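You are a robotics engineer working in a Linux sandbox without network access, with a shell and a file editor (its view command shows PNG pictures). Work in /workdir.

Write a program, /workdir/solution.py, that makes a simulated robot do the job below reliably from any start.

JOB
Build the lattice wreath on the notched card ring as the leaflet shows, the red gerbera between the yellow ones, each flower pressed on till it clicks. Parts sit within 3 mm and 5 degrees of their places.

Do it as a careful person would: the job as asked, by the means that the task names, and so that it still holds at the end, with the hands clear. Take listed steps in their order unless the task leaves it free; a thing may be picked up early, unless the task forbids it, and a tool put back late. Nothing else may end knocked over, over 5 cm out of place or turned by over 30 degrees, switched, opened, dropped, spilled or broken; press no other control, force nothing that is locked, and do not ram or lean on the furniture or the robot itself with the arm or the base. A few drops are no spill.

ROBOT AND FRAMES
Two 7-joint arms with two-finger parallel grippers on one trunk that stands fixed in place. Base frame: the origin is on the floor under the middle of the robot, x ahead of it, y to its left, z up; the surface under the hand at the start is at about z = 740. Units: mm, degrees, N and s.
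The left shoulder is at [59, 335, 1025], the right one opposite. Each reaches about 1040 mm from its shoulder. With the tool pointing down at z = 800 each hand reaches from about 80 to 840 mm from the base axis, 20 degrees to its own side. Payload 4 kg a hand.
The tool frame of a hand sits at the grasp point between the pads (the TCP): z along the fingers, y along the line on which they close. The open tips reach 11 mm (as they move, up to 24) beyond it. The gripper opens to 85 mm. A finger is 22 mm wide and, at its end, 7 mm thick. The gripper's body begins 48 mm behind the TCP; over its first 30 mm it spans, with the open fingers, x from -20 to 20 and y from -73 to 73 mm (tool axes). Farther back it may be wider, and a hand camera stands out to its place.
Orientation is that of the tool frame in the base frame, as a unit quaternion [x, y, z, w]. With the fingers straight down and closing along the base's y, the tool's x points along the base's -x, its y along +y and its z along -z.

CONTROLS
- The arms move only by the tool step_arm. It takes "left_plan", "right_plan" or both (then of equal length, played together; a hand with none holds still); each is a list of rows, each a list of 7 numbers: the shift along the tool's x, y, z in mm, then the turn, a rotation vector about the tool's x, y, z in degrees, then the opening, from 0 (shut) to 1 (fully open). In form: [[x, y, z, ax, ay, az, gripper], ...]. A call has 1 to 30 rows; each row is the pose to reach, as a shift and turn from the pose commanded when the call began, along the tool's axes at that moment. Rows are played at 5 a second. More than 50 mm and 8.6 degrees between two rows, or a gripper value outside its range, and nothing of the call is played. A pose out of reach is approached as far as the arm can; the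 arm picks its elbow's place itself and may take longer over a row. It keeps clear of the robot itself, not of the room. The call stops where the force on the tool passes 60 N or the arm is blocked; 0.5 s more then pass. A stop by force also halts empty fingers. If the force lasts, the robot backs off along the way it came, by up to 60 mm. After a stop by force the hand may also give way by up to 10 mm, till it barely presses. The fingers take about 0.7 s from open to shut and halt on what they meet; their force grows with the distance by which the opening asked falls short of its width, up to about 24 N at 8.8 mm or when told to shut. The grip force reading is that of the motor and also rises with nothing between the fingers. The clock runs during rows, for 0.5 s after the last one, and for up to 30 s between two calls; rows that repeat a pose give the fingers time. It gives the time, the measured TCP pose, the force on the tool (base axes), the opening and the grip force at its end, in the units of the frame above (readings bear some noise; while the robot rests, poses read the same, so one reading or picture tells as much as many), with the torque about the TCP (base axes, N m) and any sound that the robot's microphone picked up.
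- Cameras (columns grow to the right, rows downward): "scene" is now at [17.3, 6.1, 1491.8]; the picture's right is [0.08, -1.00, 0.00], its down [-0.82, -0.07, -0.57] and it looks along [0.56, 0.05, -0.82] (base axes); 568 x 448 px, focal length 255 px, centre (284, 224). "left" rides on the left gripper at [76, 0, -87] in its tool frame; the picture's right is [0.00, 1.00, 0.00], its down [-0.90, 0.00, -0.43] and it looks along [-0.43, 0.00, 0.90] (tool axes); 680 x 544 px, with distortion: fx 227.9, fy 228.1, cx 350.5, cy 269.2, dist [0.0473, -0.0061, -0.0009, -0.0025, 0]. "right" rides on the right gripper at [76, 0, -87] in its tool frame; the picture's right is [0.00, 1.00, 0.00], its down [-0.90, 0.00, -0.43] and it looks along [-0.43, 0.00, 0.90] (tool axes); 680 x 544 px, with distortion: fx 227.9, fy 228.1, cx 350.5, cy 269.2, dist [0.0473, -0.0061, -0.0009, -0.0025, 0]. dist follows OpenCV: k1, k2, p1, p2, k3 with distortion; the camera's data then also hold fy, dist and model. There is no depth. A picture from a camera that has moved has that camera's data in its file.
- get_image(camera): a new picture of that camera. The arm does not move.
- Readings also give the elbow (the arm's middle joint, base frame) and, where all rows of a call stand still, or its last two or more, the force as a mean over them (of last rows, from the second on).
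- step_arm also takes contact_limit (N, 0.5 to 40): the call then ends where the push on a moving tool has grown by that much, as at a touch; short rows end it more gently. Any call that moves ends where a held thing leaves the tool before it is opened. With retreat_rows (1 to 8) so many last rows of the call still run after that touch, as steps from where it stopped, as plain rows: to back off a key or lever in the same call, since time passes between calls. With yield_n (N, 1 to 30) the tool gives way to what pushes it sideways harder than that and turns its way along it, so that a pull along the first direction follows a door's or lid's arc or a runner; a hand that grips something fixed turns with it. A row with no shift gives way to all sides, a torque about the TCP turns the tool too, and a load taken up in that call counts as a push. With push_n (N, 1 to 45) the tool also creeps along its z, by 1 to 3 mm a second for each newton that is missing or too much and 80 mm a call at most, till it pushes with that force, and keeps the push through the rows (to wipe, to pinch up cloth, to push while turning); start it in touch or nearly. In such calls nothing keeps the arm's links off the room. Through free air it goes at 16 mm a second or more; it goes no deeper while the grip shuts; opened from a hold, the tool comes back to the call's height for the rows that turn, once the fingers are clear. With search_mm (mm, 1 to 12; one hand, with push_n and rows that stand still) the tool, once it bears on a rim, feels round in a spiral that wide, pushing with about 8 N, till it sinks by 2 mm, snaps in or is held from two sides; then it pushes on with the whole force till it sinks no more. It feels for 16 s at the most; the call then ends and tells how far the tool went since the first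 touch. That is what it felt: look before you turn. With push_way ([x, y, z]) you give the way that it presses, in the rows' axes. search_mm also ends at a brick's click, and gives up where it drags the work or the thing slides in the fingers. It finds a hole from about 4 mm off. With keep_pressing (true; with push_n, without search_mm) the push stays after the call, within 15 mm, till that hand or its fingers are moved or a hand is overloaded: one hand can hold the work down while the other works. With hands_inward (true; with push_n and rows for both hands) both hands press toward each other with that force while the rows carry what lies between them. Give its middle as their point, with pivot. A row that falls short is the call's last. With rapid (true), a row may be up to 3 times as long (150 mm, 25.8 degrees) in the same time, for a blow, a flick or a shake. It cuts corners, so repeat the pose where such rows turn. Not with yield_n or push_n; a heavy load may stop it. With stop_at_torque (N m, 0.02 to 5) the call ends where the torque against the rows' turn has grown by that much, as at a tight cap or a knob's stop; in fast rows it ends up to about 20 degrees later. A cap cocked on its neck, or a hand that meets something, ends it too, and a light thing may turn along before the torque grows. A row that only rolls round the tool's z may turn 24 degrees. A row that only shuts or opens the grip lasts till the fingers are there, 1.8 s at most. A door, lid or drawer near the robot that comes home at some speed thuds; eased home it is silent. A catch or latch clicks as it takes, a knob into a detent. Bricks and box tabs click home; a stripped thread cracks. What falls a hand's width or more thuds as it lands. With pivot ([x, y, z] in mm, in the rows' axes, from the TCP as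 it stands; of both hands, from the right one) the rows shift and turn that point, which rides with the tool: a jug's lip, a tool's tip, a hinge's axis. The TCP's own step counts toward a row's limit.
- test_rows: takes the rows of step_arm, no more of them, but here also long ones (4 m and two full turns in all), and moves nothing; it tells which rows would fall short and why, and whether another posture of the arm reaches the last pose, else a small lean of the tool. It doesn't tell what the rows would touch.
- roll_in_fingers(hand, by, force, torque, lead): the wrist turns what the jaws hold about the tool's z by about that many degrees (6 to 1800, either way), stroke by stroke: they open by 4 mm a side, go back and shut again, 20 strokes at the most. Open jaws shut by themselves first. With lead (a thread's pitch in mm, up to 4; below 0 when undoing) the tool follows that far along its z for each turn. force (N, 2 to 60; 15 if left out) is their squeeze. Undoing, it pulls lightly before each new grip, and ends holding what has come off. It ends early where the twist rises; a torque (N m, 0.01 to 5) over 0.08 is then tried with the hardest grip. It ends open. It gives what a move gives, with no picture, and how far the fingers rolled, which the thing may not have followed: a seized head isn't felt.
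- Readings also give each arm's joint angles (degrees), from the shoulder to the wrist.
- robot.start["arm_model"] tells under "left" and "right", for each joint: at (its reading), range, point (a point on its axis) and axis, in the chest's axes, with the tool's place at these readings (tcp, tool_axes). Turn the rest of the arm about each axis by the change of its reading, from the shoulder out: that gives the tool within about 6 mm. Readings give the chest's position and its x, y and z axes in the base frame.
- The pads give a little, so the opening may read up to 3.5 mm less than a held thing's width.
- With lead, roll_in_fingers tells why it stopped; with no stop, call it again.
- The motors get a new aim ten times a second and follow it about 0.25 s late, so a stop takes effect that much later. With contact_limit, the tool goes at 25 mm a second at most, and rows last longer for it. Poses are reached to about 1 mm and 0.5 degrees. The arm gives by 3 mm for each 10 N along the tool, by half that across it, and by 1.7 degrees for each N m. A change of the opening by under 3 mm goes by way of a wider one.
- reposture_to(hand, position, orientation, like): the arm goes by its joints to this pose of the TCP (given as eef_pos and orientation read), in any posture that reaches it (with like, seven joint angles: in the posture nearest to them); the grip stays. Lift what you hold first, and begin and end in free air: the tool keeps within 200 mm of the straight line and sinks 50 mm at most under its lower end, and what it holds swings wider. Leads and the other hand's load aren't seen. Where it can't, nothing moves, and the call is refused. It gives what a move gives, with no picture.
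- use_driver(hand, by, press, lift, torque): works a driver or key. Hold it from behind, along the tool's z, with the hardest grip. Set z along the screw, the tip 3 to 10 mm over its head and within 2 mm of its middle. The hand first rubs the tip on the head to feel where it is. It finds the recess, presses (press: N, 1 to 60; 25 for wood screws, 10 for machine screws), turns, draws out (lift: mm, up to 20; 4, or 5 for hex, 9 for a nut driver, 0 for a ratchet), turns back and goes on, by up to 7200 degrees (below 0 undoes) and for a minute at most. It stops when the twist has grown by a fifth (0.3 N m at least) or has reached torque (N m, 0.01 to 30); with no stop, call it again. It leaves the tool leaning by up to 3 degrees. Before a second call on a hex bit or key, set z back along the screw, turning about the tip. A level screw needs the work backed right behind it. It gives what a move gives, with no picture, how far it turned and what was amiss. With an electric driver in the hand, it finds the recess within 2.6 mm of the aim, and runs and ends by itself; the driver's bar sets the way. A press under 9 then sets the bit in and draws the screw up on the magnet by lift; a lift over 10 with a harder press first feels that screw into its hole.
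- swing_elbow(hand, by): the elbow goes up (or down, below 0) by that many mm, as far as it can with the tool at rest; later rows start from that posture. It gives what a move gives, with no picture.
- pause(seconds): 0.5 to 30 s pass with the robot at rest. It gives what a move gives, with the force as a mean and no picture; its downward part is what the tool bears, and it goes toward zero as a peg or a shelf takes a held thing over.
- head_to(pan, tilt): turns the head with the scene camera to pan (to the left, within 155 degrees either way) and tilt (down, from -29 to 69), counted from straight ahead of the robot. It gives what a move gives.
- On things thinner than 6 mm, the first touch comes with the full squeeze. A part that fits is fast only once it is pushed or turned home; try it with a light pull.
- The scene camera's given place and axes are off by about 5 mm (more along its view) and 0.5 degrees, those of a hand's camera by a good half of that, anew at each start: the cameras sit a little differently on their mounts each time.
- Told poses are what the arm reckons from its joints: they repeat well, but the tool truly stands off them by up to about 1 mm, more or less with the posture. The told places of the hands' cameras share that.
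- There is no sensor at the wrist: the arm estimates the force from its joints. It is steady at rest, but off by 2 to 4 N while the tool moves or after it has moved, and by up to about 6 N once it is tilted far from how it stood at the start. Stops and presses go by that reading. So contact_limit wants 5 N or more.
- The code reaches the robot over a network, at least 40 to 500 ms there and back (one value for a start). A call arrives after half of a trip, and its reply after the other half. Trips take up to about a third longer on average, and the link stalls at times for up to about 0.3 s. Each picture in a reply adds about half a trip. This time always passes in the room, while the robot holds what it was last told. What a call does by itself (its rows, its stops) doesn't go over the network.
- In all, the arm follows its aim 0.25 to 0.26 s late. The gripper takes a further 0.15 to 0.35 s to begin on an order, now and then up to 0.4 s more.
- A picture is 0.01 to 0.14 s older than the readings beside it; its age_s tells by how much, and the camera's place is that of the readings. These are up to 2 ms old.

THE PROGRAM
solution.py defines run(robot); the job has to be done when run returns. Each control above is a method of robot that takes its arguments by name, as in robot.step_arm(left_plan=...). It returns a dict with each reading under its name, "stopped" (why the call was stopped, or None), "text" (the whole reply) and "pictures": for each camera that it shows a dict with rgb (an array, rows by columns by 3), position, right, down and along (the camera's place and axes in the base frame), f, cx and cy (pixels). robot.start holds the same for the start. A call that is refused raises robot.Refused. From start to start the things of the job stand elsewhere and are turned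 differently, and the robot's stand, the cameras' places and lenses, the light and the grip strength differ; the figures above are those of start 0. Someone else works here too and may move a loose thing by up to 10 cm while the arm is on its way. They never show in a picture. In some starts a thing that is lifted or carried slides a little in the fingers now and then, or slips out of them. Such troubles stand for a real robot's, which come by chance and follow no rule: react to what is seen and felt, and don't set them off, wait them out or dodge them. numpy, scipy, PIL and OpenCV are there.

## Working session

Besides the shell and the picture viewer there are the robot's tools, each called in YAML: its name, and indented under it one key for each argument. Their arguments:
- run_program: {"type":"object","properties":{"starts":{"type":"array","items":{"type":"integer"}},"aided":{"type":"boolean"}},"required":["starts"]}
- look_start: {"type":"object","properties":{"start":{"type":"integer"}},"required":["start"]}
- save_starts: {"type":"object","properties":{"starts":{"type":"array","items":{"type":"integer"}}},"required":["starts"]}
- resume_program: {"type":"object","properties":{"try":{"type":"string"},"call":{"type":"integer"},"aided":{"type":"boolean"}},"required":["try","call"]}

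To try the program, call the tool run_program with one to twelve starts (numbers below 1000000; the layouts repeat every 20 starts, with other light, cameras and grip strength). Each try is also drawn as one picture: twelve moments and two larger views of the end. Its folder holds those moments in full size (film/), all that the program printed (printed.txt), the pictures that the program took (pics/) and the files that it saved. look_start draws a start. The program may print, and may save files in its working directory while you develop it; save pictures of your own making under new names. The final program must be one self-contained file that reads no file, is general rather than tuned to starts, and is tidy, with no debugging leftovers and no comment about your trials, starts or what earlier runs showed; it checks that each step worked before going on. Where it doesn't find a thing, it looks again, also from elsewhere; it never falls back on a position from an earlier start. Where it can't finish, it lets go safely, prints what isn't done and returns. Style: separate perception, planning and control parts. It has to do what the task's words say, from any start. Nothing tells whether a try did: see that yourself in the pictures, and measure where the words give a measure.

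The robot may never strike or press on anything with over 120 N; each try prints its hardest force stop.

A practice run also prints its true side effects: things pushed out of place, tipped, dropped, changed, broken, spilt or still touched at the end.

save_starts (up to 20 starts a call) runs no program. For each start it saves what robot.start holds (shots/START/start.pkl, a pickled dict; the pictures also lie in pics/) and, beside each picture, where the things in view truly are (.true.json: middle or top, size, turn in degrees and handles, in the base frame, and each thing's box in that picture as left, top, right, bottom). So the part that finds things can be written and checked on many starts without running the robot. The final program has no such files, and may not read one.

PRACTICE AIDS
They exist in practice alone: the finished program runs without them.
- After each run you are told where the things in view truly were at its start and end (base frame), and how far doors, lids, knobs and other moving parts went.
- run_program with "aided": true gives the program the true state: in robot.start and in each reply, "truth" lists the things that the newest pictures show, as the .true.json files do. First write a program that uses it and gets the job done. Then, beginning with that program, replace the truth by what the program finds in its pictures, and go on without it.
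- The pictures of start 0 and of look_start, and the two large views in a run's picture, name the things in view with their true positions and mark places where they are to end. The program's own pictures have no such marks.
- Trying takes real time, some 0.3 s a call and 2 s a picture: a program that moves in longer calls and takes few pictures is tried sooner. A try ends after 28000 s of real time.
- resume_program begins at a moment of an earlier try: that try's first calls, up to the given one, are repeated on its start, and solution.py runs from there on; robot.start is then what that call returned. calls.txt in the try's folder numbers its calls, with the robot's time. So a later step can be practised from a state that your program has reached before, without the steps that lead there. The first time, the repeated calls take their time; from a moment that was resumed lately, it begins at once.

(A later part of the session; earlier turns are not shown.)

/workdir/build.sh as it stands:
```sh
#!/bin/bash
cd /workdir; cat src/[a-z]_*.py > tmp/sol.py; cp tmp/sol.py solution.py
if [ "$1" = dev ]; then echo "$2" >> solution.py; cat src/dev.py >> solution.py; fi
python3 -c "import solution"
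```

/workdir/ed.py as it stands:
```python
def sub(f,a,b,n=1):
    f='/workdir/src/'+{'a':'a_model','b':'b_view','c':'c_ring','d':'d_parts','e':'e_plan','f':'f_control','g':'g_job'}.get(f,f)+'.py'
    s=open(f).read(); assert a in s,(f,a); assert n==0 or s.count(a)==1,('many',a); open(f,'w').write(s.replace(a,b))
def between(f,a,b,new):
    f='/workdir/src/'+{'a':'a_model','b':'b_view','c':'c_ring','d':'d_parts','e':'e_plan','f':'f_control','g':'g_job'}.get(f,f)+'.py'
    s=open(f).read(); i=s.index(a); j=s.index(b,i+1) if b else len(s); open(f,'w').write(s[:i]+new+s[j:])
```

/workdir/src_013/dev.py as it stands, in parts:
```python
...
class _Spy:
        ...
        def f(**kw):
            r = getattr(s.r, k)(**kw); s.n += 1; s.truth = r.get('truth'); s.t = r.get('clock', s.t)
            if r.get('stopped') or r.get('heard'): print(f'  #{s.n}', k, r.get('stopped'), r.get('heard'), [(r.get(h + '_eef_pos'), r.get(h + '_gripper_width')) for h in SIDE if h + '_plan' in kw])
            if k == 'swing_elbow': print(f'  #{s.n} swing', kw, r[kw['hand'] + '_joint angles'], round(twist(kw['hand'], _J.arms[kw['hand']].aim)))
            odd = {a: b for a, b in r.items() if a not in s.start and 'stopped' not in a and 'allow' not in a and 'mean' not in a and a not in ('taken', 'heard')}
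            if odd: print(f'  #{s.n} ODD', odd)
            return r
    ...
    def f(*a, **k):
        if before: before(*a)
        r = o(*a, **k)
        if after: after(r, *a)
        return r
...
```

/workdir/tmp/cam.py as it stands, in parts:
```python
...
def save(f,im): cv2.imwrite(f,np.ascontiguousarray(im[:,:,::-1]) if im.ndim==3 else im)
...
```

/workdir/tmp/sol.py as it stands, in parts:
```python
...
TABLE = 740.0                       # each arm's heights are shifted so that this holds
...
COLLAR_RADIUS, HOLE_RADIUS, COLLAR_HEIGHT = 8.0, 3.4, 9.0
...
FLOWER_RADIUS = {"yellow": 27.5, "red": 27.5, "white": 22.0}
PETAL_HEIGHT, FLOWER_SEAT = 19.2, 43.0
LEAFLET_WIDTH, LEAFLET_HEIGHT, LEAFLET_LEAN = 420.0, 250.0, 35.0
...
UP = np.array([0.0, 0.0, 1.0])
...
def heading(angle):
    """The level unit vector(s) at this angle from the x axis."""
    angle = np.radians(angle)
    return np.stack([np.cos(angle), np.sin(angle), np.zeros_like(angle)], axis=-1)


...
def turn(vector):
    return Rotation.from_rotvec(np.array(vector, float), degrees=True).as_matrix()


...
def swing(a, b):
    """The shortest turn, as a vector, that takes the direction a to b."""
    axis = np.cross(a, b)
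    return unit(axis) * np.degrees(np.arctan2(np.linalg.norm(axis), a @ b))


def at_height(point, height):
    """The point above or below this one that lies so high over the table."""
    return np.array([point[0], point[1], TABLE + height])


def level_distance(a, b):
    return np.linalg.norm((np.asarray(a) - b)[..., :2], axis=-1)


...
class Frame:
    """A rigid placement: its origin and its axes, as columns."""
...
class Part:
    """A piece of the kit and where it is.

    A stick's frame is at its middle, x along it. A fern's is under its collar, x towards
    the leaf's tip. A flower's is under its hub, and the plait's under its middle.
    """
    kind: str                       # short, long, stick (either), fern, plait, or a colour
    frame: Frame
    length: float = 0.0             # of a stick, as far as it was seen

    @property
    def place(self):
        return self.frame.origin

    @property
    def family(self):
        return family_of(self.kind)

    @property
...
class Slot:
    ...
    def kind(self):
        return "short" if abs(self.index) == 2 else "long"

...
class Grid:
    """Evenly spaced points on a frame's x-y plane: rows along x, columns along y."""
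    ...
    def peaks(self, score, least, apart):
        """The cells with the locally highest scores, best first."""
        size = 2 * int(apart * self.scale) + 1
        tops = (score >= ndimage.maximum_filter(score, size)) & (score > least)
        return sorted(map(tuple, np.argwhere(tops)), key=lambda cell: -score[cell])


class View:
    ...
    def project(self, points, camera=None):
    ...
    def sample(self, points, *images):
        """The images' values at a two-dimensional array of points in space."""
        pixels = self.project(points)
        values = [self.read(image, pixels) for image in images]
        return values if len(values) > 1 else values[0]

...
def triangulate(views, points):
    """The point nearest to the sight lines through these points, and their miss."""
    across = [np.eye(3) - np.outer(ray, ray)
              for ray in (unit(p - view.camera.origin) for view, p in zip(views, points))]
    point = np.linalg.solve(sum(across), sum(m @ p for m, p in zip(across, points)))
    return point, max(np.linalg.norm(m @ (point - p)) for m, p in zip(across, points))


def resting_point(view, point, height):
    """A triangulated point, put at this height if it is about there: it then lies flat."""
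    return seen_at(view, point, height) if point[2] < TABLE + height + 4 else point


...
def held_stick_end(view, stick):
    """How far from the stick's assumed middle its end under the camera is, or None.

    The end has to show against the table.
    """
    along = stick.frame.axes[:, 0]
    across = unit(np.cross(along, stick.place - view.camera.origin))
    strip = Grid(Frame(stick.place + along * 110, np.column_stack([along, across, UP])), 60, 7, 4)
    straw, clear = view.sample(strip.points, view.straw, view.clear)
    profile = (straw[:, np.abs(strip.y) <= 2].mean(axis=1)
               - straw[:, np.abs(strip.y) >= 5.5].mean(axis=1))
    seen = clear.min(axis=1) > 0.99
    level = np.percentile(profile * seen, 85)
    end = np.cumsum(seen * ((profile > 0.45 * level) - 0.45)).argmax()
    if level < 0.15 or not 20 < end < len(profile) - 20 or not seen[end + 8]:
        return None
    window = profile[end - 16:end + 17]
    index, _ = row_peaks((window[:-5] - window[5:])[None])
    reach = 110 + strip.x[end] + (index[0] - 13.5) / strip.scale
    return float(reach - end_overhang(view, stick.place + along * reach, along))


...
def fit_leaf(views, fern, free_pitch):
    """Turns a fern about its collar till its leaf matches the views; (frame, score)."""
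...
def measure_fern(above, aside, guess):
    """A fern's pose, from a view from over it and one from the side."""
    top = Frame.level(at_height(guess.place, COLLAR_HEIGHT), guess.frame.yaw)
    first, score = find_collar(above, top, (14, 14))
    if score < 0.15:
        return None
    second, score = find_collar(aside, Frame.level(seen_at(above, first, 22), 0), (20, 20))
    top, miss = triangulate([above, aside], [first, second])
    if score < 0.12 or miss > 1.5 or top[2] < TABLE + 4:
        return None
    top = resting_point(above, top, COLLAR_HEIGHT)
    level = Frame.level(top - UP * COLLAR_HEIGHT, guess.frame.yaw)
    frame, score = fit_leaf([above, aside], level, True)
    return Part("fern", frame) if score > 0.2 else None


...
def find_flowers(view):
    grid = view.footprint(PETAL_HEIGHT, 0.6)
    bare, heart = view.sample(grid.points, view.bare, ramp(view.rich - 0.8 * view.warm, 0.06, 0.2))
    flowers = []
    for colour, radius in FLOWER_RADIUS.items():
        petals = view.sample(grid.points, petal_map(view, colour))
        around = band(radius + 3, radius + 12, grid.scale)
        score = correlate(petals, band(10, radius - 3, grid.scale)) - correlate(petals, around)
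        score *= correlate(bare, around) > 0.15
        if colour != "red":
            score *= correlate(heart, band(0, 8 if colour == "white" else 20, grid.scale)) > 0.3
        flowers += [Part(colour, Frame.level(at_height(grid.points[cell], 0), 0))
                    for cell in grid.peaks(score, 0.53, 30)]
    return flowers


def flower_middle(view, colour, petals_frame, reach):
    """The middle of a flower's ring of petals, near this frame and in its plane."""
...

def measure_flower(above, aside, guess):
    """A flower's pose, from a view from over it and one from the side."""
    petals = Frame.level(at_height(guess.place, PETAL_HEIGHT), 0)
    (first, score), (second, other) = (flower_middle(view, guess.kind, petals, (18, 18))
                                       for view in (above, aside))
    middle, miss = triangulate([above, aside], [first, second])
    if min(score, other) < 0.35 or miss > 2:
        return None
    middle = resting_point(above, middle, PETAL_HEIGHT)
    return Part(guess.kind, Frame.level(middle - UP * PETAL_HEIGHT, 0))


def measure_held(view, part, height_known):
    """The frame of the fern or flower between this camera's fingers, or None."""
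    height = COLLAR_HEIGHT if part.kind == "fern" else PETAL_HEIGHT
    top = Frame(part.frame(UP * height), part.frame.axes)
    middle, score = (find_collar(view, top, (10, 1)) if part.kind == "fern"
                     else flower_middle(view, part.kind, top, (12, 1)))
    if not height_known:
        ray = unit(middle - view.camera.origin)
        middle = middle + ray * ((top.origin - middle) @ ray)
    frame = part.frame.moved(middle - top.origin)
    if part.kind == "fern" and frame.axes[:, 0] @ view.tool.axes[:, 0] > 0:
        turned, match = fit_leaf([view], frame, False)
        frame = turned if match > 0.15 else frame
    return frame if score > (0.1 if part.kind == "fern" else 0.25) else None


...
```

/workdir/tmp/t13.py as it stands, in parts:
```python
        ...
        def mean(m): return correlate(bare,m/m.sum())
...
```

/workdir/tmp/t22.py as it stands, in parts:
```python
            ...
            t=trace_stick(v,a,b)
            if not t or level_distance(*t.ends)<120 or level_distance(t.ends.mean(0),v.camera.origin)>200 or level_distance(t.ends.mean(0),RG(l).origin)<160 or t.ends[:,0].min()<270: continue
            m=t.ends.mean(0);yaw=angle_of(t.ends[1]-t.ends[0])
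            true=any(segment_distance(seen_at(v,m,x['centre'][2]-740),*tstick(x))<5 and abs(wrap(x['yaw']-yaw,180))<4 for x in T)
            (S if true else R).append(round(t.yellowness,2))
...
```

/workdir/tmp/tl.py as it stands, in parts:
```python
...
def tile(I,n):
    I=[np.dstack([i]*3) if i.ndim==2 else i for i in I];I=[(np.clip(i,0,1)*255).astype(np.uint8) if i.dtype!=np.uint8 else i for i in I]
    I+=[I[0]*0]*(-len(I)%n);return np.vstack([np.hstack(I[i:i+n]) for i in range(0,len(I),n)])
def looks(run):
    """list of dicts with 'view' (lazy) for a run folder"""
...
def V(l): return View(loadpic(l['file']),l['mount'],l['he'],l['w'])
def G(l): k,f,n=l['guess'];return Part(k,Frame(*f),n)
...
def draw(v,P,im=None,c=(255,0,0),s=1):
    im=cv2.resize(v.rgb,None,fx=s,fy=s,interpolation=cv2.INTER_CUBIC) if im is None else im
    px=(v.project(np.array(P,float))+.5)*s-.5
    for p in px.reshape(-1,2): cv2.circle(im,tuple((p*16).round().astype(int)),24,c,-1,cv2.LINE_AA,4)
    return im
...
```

View /workdir/tmp/o.png

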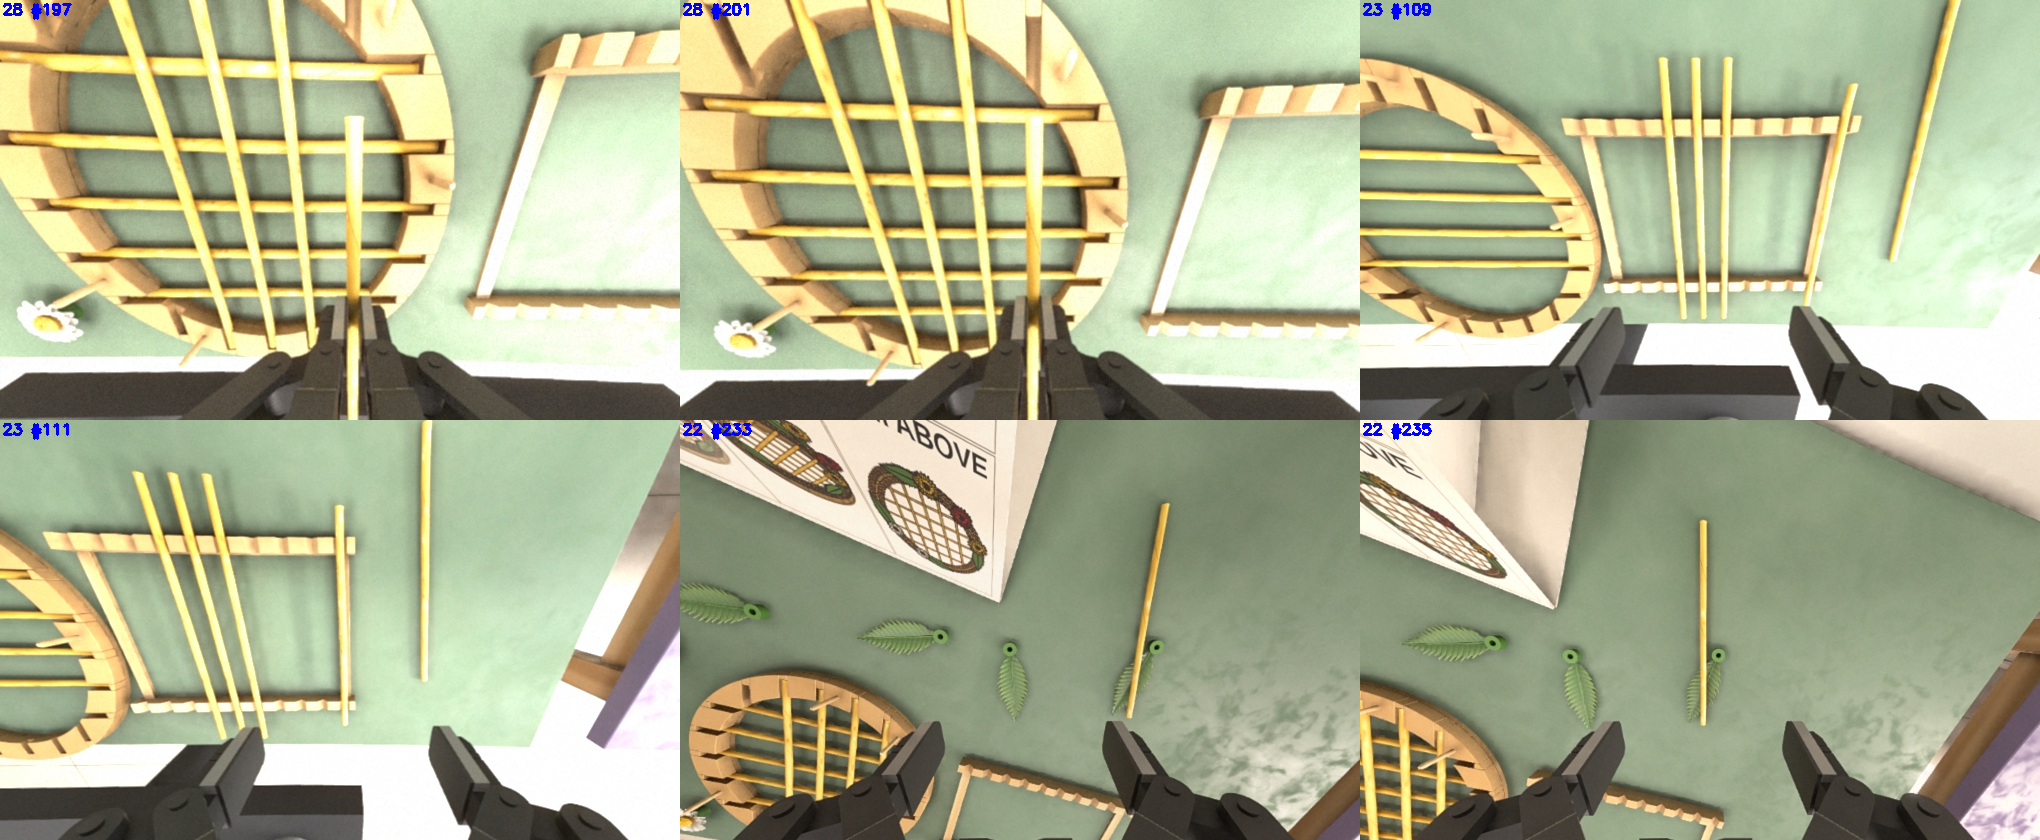

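```bash
cd /workdir; cp -r src src_014; python3 - <<'E'
import sys; sys.path.insert(0,'/workdir')
from ed import *
sub('a','''    length: float = 0.0             # of a stick, as far as it was seen
''','''    length: float = 0.0             # of a stick, as far as it was seen
    doubtful: bool = False          # it may be something else that looks alike
''')
sub('a','PETAL_HEIGHT, FLOWER_SEAT = 19.2, 43.0','PETAL_HEIGHT, HUB_RADIUS, FLOWER_SEAT = 19.2, 9.0, 43.0')
sub('d','''            continue
        around = view.sample(Grid(stick.frame''','''            continue
        stick.doubtful = trace.yellowness < 1.0
        around = view.sample(Grid(stick.frame''')
sub('d','''    level = np.percentile(profile * seen, 85)
''','''    level = min(np.percentile(profile * seen, 85), 0.6)
''')
sub('d','''    top = resting_point(above, top, COLLAR_HEIGHT)
    level = Frame.level(top - UP * COLLAR_HEIGHT, guess.frame.yaw)
    frame, score = fit_leaf([above, aside], level, True)
''','''    under = resting_point(above, top, COLLAR_HEIGHT) - UP * COLLAR_HEIGHT
    frame, score = fit_leaf([above, aside], Frame.level(under, guess.frame.yaw), True)
    if under[2] < TABLE + 1 and frame.tilt < 5:
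        frame = Frame.level(under, frame.yaw)
''')
sub('d','''        flowers += [Part(colour, Frame.level(at_height(grid.points[cell], 0), 0))
                    for cell in grid.peaks(score, 0.53, 30)]
''','''        flowers += [Part(colour, Frame.level(at_height(grid.points[cell], 0), 0),
                         doubtful=score[cell] < 0.53) for cell in grid.peaks(score, 0.3, 30)]
''')
between('d','def measure_flower','def measure_held','''def fit_petals(views, colour, petals_frame, reach):
    """The frame shifted to where the views show the petals, and how well they match it."""
    points, scores = zip(*(flower_middle(view, colour, petals_frame, (reach, reach))
                           for view in views))
    middle, miss = triangulate(views, points)
    return Frame(middle, petals_frame.axes), np.mean(scores) - 0.03 * miss, points[0]


def hub_shows(view, petals_frame):
    """Whether the green hub, not the heart, is on the side of the petals that z points to."""
    hub = Grid(petals_frame @ Frame.level(UP * 0.7 * PETAL_HEIGHT, 0), 6, 6, 2)
    face = Grid(petals_frame, 6, 6, 2)
    return min(view.sample(grid.points, view.leafy).mean() for grid in (hub, face)) > 0.25


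def measure_flower(above, aside, guess):
    """A flower's pose, from a view from over it and one from the side. It may be tipped."""
    def fitted(middle, normal, reach):
        frame = Frame(middle, turn(swing(UP, normal)))
        return fit_petals([above, aside], guess.kind, frame, reach)

    petals, _, _ = fitted(at_height(guess.place, PETAL_HEIGHT), UP, 20)
    _, level_score, on_sight_line = level = fitted(petals.origin, UP, 8)
    for spreads in ((25, 45, 62), (10,), (5,)):
        normals = [petals.axes @ turn(way * spread) @ UP
                   for spread in spreads for way in heading(np.arange(0, 360, 30.0))]
        petals, score, _ = max((fitted(petals.origin, normal, 8)
                                for normal in [petals.axes[:, 2]] + normals), key=lambda f: f[1])
    global DBG; DBG = (level_score, score, petals.tilt, hub_shows(above, petals))
    if score < 0.3 or not -8 < petals.origin[2] - TABLE < 80:
        return None
    if hub_shows(above, petals):
        petals = petals @ Frame(np.zeros(3), turn([180, 0, 0]))
    elif petals.tilt < 15 or level_score > score - 0.04:
        petals = Frame.level(resting_point(above, level[0].origin, PETAL_HEIGHT), 0)
    return Part(guess.kind, petals @ Frame.level(-UP * PETAL_HEIGHT, 0))


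''')
E
./build.sh; cd tmp; export OMP_NUM_THREADS=1; cat > t24.py <<'E'
from tl import *
I=[]
for run in sys.argv[2:]:
    L=looks(run);seen=[]
    for n,l in L.items():
        if not(l['file'] and 'inspect' in l['where'] and n-2 in L and 'inspect' in L[n-2]['where'] and l['guess'][0] in FLOWER_RADIUS): continue
        g=G(l)
        if sum(level_distance(g.place,s)<25 for s in seen)>1: continue
        seen.append(g.place)
        a,b=V(l),V(L[n-2]);t=time.time();p=measure_flower(a,b,g);d=sol.DBG
        plain=p and p.frame.tilt==0 and p.place[2]<741
        if plain: print('%s %.2f/%.2f/%d'%(g.kind[0],*d[:3]),end=' | ');continue
        print('\n',run,n,g.kind,'%.2f/%.2f/%d %s'%d,p and (p.place,round(p.frame.tilt)),'%.1fs'%(time.time()-t))
        for v in (a,b):
            im=draw(v,p.frame(np.vstack([heading(np.arange(0,360,20.))*FLOWER_RADIUS[g.kind]+UP*19.2,[[0,0,0]]])),c=(0,0,255),s=2) if p else draw(v,[g.place],s=2)
            c=(v.project(g.place+UP*19)*2).astype(int);im=cv2.getRectSubPix(im,(150,150),(int(c[0]),int(c[1])));cv2.putText(im,f'{run[9:]} #{n} {p and round(p.frame.tilt)}',(2,12),0,.45,(255,255,255),1);I.append(im)
if I: save(sys.argv[1],tile(I,12))
E
(python3 t24.py a.png 014_start23 013_start18 013_start10 014_start28 > o1.txt & python3 t24.py b.png 013_start17 013_start13 013_start4 010_start14 > o2.txt; wait); cat o1.txt o2.txt | grep -v '^$'; python3 -c "
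import cv2,numpy as np;cv2.imwrite('o.png',np.vstack([cv2.imread('a.png'),cv2.imread('b.png')]))"
```

```text
 014_start23 358 yellow 0.39/0.77/27 False (array([508.57, 283.73, 742.28]), 28) 1.8s
y 0.66/0.54/27 | r 0.75/0.78/9 | 
 014_start23 394 yellow 0.45/0.76/27 False (array([509.5 , 284.07, 741.83]), 28) 1.5s
 014_start23 411 yellow 0.39/0.78/30 False (array([511.41, 283.29, 743.43]), 30) 1.8s
w 0.74/0.77/12 | w 0.78/0.81/9 | y 0.62/0.68/14 | 
 013_start18 318 yellow 0.44/0.76/25 False (array([546.02, 160.26, 741.57]), 25) 1.8s
 013_start18 338 yellow 0.42/0.76/29 False (array([543.8 , 160.02, 742.77]), 29) 1.5s
 013_start18 356 yellow 0.21/0.41/36 False (array([596.03,  33.84, 761.13]), 36) 1.2s
 013_start18 362 yellow 0.07/0.30/49 False None 1.1s
 013_start18 380 yellow 0.63/0.69/17 False (array([437.08, 371.06, 737.04]), 17) 1.1s
r 0.76/0.78/9 | 
 013_start18 411 red 0.33/0.74/56 False (array([589.6 ,  -1.12, 770.17]), 57) 0.7s
 013_start18 419 red 0.09/0.33/31 False (array([587.93,  -0.13, 766.76]), 31) 0.7s
 013_start18 469 red 0.54/0.75/27 False (array([565.5 ,  13.47, 757.52]), 28) 0.7s
 013_start18 479 red 0.49/0.62/24 False (array([545.89,  21.9 , 750.42]), 25) 0.7s
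 013_start18 524 yellow 0.40/0.43/24 False (array([548.79,  68.05, 746.  ]), 0) 1.1s
 013_start18 532 yellow 0.37/0.42/25 False (array([548.96,  63.2 , 759.49]), 26) 1.1s
 013_start18 586 yellow 0.05/0.18/66 False None 1.1s
 013_start18 598 yellow 0.18/0.38/70 False (array([617.73,  -1.58, 776.  ]), 71) 1.1s
w 0.71/0.74/14 | 
 013_start18 651 white 0.68/0.79/29 False (array([431.8 , 126.82, 758.79]), 29) 0.7s
 013_start18 659 white 0.57/0.76/26 False (array([428.35, 126.94, 756.46]), 27) 0.7s
w 0.74/0.77/14 | w 0.74/0.78/14 | 
 013_start10 432 yellow 0.63/0.67/15 False (array([457.94, 442.51, 737.39]), 16) 1.1s
r 0.75/0.78/9 | y 0.64/0.54/27 | w 0.75/0.77/9 | 
 013_start10 490 white 0.69/0.73/9 True (array([304.29, 116.13, 767.4 ]), 170) 0.7s
 013_start10 500 white 0.65/0.67/6 True (array([306.95, 112.97, 770.09]), 174) 0.7s
w 0.76/0.78/9 | 
 013_start10 651 white 0.71/0.75/13 True (array([288.51,  89.84, 767.45]), 167) 0.7s
 013_start10 661 white 0.66/0.71/9 True (array([288.33,  79.77, 771.7 ]), 170) 0.7s
y 0.64/0.70/13 | r 0.75/0.78/9 | y 0.65/0.72/13 | w 0.71/0.76/10 | w 0.73/0.77/14 | y 0.61/0.60/19 | r 0.76/0.78/9 | r 0.75/0.77/9 | 
 013_start17 424 red 0.24/0.52/39 False (array([604.82, -39.79, 773.22]), 40) 1.3s
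 013_start17 430 red 0.59/0.75/9 False (array([586.27, -37.98, 782.32]), 0) 1.0s
 013_start17 454 red 0.20/0.23/30 False None 1.1s
 013_start17 466 red 0.12/0.18/76 False None 1.5s
y 0.61/0.48/29 | 
 013_start17 537 yellow 0.22/0.34/32 False (array([500.49, 130.66, 731.01]), 32) 1.8s
 013_start17 543 yellow 0.52/0.56/24 False (array([484.65, 145.68, 755.43]), 25) 2.0s
w 0.71/0.72/6 | w 0.74/0.77/9 | w 0.73/0.76/9 | 
 013_start17 661 white 0.55/0.56/6 True (array([533.46, 137.14, 783.82]), 174) 0.7s
 013_start17 669 white 0.58/0.59/4 True (array([536.73, 136.53, 784.38]), 175) 0.7s
y 0.66/0.72/13 | 
 013_start13 540 yellow 0.60/0.48/26 True (array([554.95, 397.19, 753.29]), 154) 1.1s
 013_start13 550 yellow 0.66/0.71/10 True (array([549.86, 395.78, 764.49]), 169) 1.1s
 013_start13 570 yellow 0.60/0.49/24 True (array([525.97, 390.52, 753.19]), 156) 1.1s
y 0.62/0.45/36 | 
 013_start13 593 yellow 0.32/0.46/35 False (array([646.12, 200.42, 741.47]), 36) 1.1s
 013_start13 599 yellow 0.45/0.65/31 False (array([646.06, 198.4 , 742.41]), 31) 1.1s
 013_start13 667 red -0.88/0.00/64 False None 0.7s
r 0.76/0.78/9 | 
 013_start13 694 yellow 0.68/0.72/9 True (array([524.14, 388.29, 765.16]), 170) 1.1s
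 013_start13 774 yellow 0.25/0.29/10 False None 1.1s
 013_start13 780 yellow 0.36/0.43/14 True (array([513.07,  88.6 , 791.82]), 165) 1.1s
 013_start13 788 yellow 0.56/0.71/17 True (array([505.09, 379.04, 763.22]), 163) 1.1s
 013_start13 804 yellow 0.69/0.75/10 True (array([502.76, 379.89, 765.37]), 169) 1.1s
 013_start13 818 yellow 0.56/0.39/32 True None 1.1s
w 0.75/0.78/14 | w 0.75/0.77/9 | y 0.65/0.71/9 | 
 013_start4 485 yellow 0.19/0.38/53 False (array([480.22, -28.4 , 752.68]), 54) 1.1s
 013_start4 491 yellow 0.43/0.45/8 False (array([458.55, -30.52, 747.42]), 0) 1.1s
y 0.64/0.69/10 | r 0.75/0.77/9 | w 0.74/0.77/9 | w 0.77/0.79/9 | 
 013_start4 693 white -0.08/0.43/54 False (array([292.84,   5.79, 756.93]), 55) 0.7s
 013_start4 729 white -0.07/0.44/54 False (array([293.08,   5.44, 755.81]), 55) 0.7s
y 0.66/0.73/14 | r 0.77/0.79/9 | y 0.67/0.73/14 | 
 010_start14 502 white 0.18/0.39/49 False (array([ 351.5 , -574.31,  758.25]), 49) 0.7s
 010_start14 508 white -0.09/0.20/74 False None 0.7s
w 0.32/0.35/13 | 
 010_start14 520 white 0.11/0.34/58 False (array([ 327.45, -563.53,  769.54]), 58) 0.8s
w 0.70/0.77/10 | w 0.73/0.76/10 | 
 010_start14 560 white 0.32/0.37/55 False None 0.7s
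 010_start14 566 white -0.00/0.29/72 False None 0.7s
w 0.70/0.74/10 | 
 010_start14 588 white 0.25/0.37/54 False (array([758.72,  -2.03, 748.12]), 55) 0.7s
 010_start14 612 white 0.05/0.18/58 False None 0.7s
 010_start14 621 white -0.04/0.25/39 False None 0.7s
```

View /workdir/tmp/o.png

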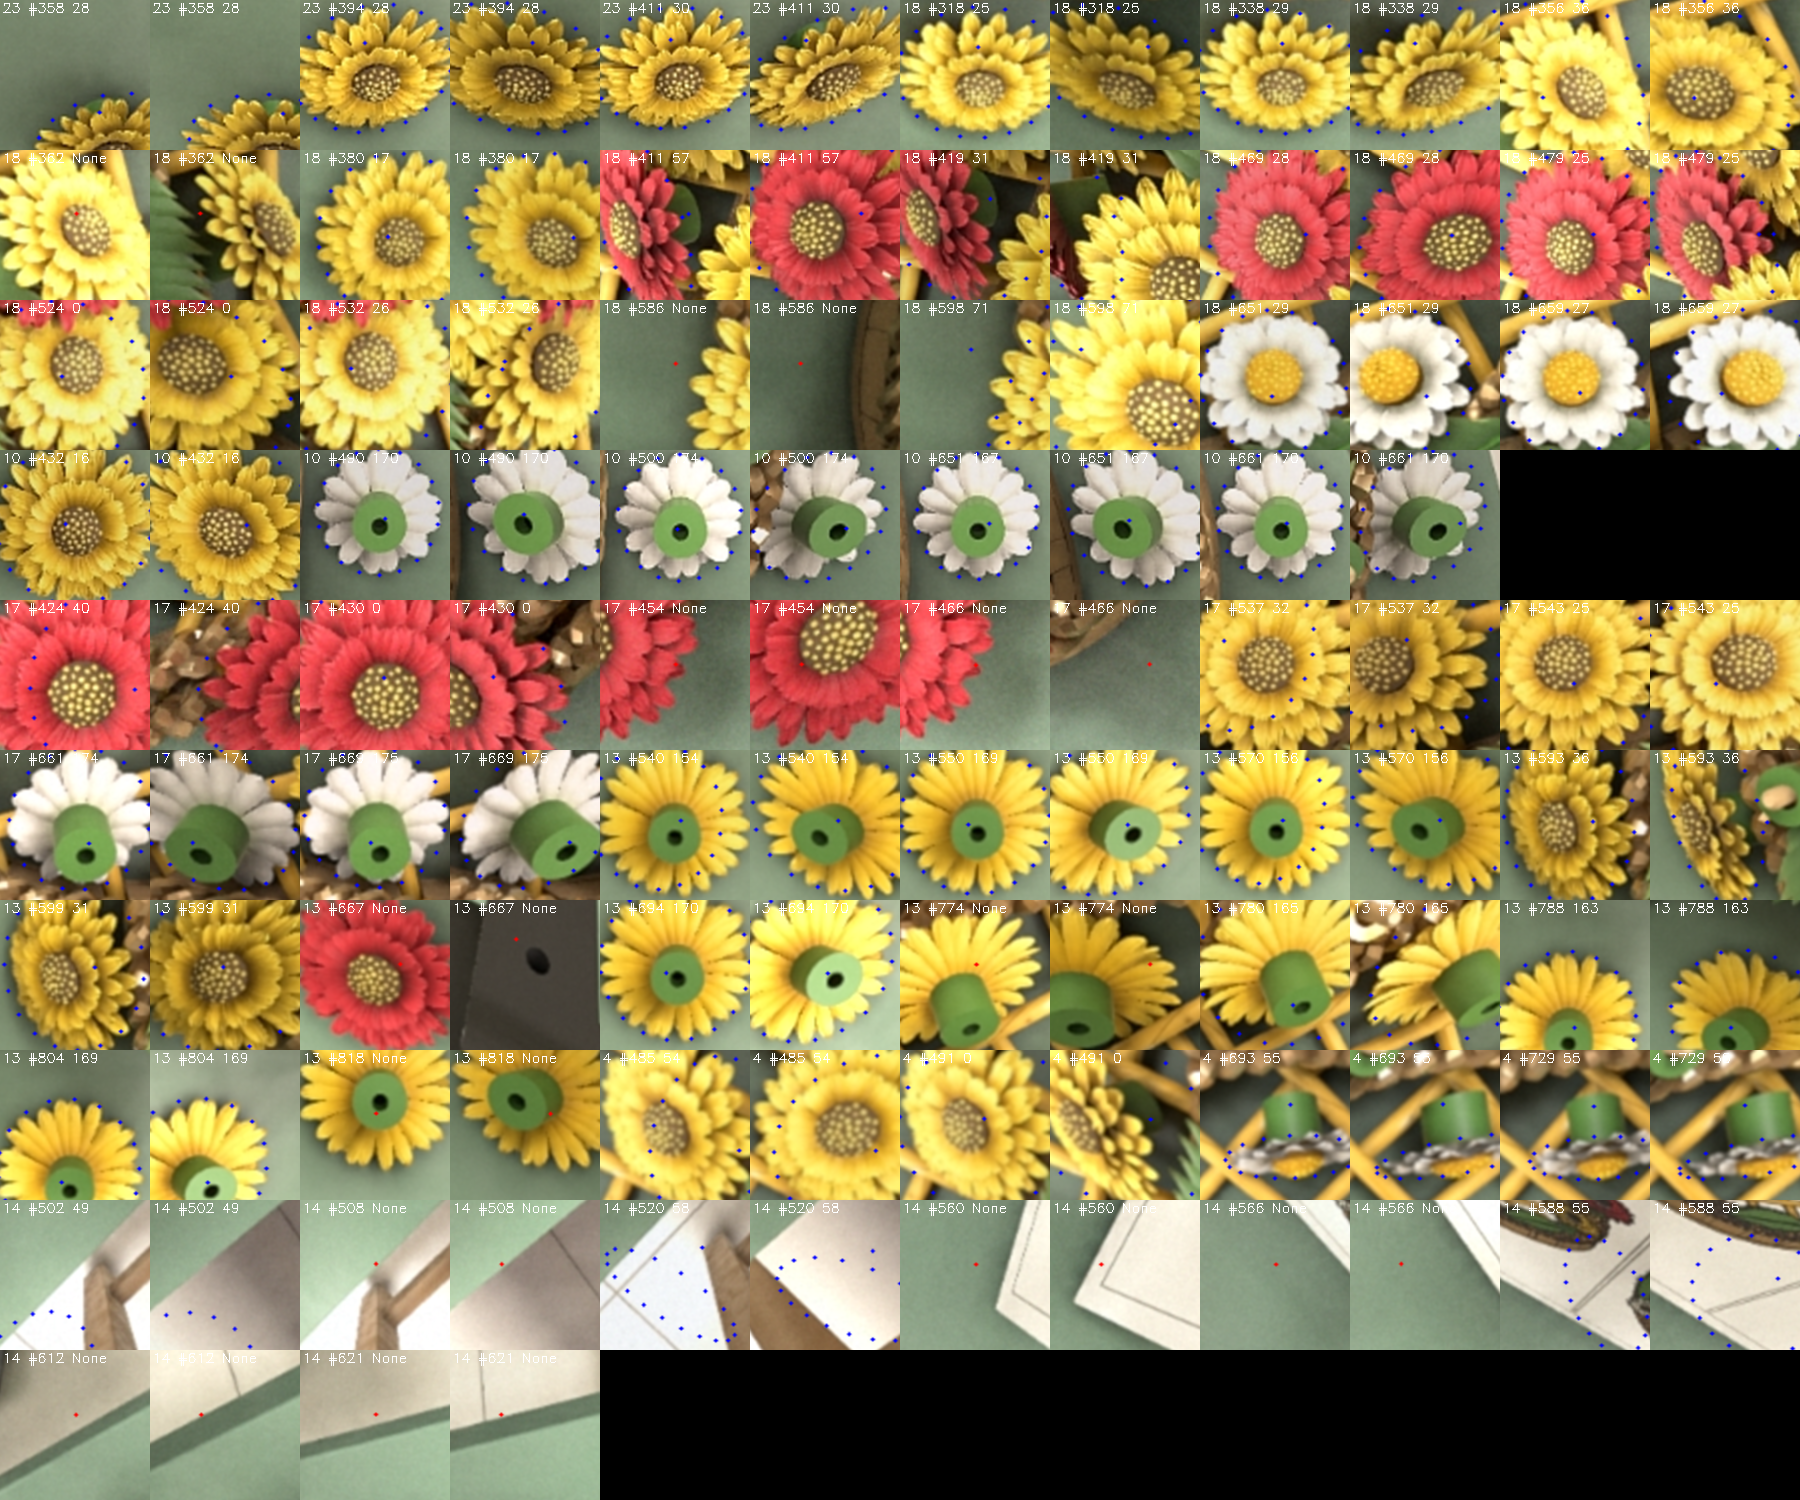

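```bash
cd /workdir; ls; wc -l src/*; cat build.sh; cat ed.py; diff -r src src_014 | wc -l
```

```text
build.sh
ed.py
pics
pr.sh
runs
shots
sl.py
sm.sh
solution.py
src
src_010
src_011
src_013
src_014
start0
tmp
   221 src/a_model.py
   210 src/b_view.py
   320 src/c_ring.py
   470 src/d_parts.py
    83 src/dev.py
   272 src/e_plan.py
    34 src/explib.py
   207 src/f_control.py
   472 src/g_job.py
  2289 total
#!/bin/bash
cd /workdir; cat src/[a-z]_*.py > tmp/sol.py; cp tmp/sol.py solution.py
if [ "$1" = dev ]; then echo "$2" >> solution.py; cat src/dev.py >> solution.py; fi
python3 -c "import solution"
def sub(f,a,b,n=1):
    f='/workdir/src/'+{'a':'a_model','b':'b_view','c':'c_ring','d':'d_parts','e':'e_plan','f':'f_control','g':'g_job'}.get(f,f)+'.py'
    s=open(f).read(); assert a in s,(f,a); assert n==0 or s.count(a)==1,('many',a); open(f,'w').write(s.replace(a,b))
def between(f,a,b,new):
    f='/workdir/src/'+{'a':'a_model','b':'b_view','c':'c_ring','d':'d_parts','e':'e_plan','f':'f_control','g':'g_job'}.get(f,f)+'.py'
    s=open(f).read(); i=s.index(a); j=s.index(b,i+1) if b else len(s); open(f,'w').write(s[:i]+new+s[j:])
76
```

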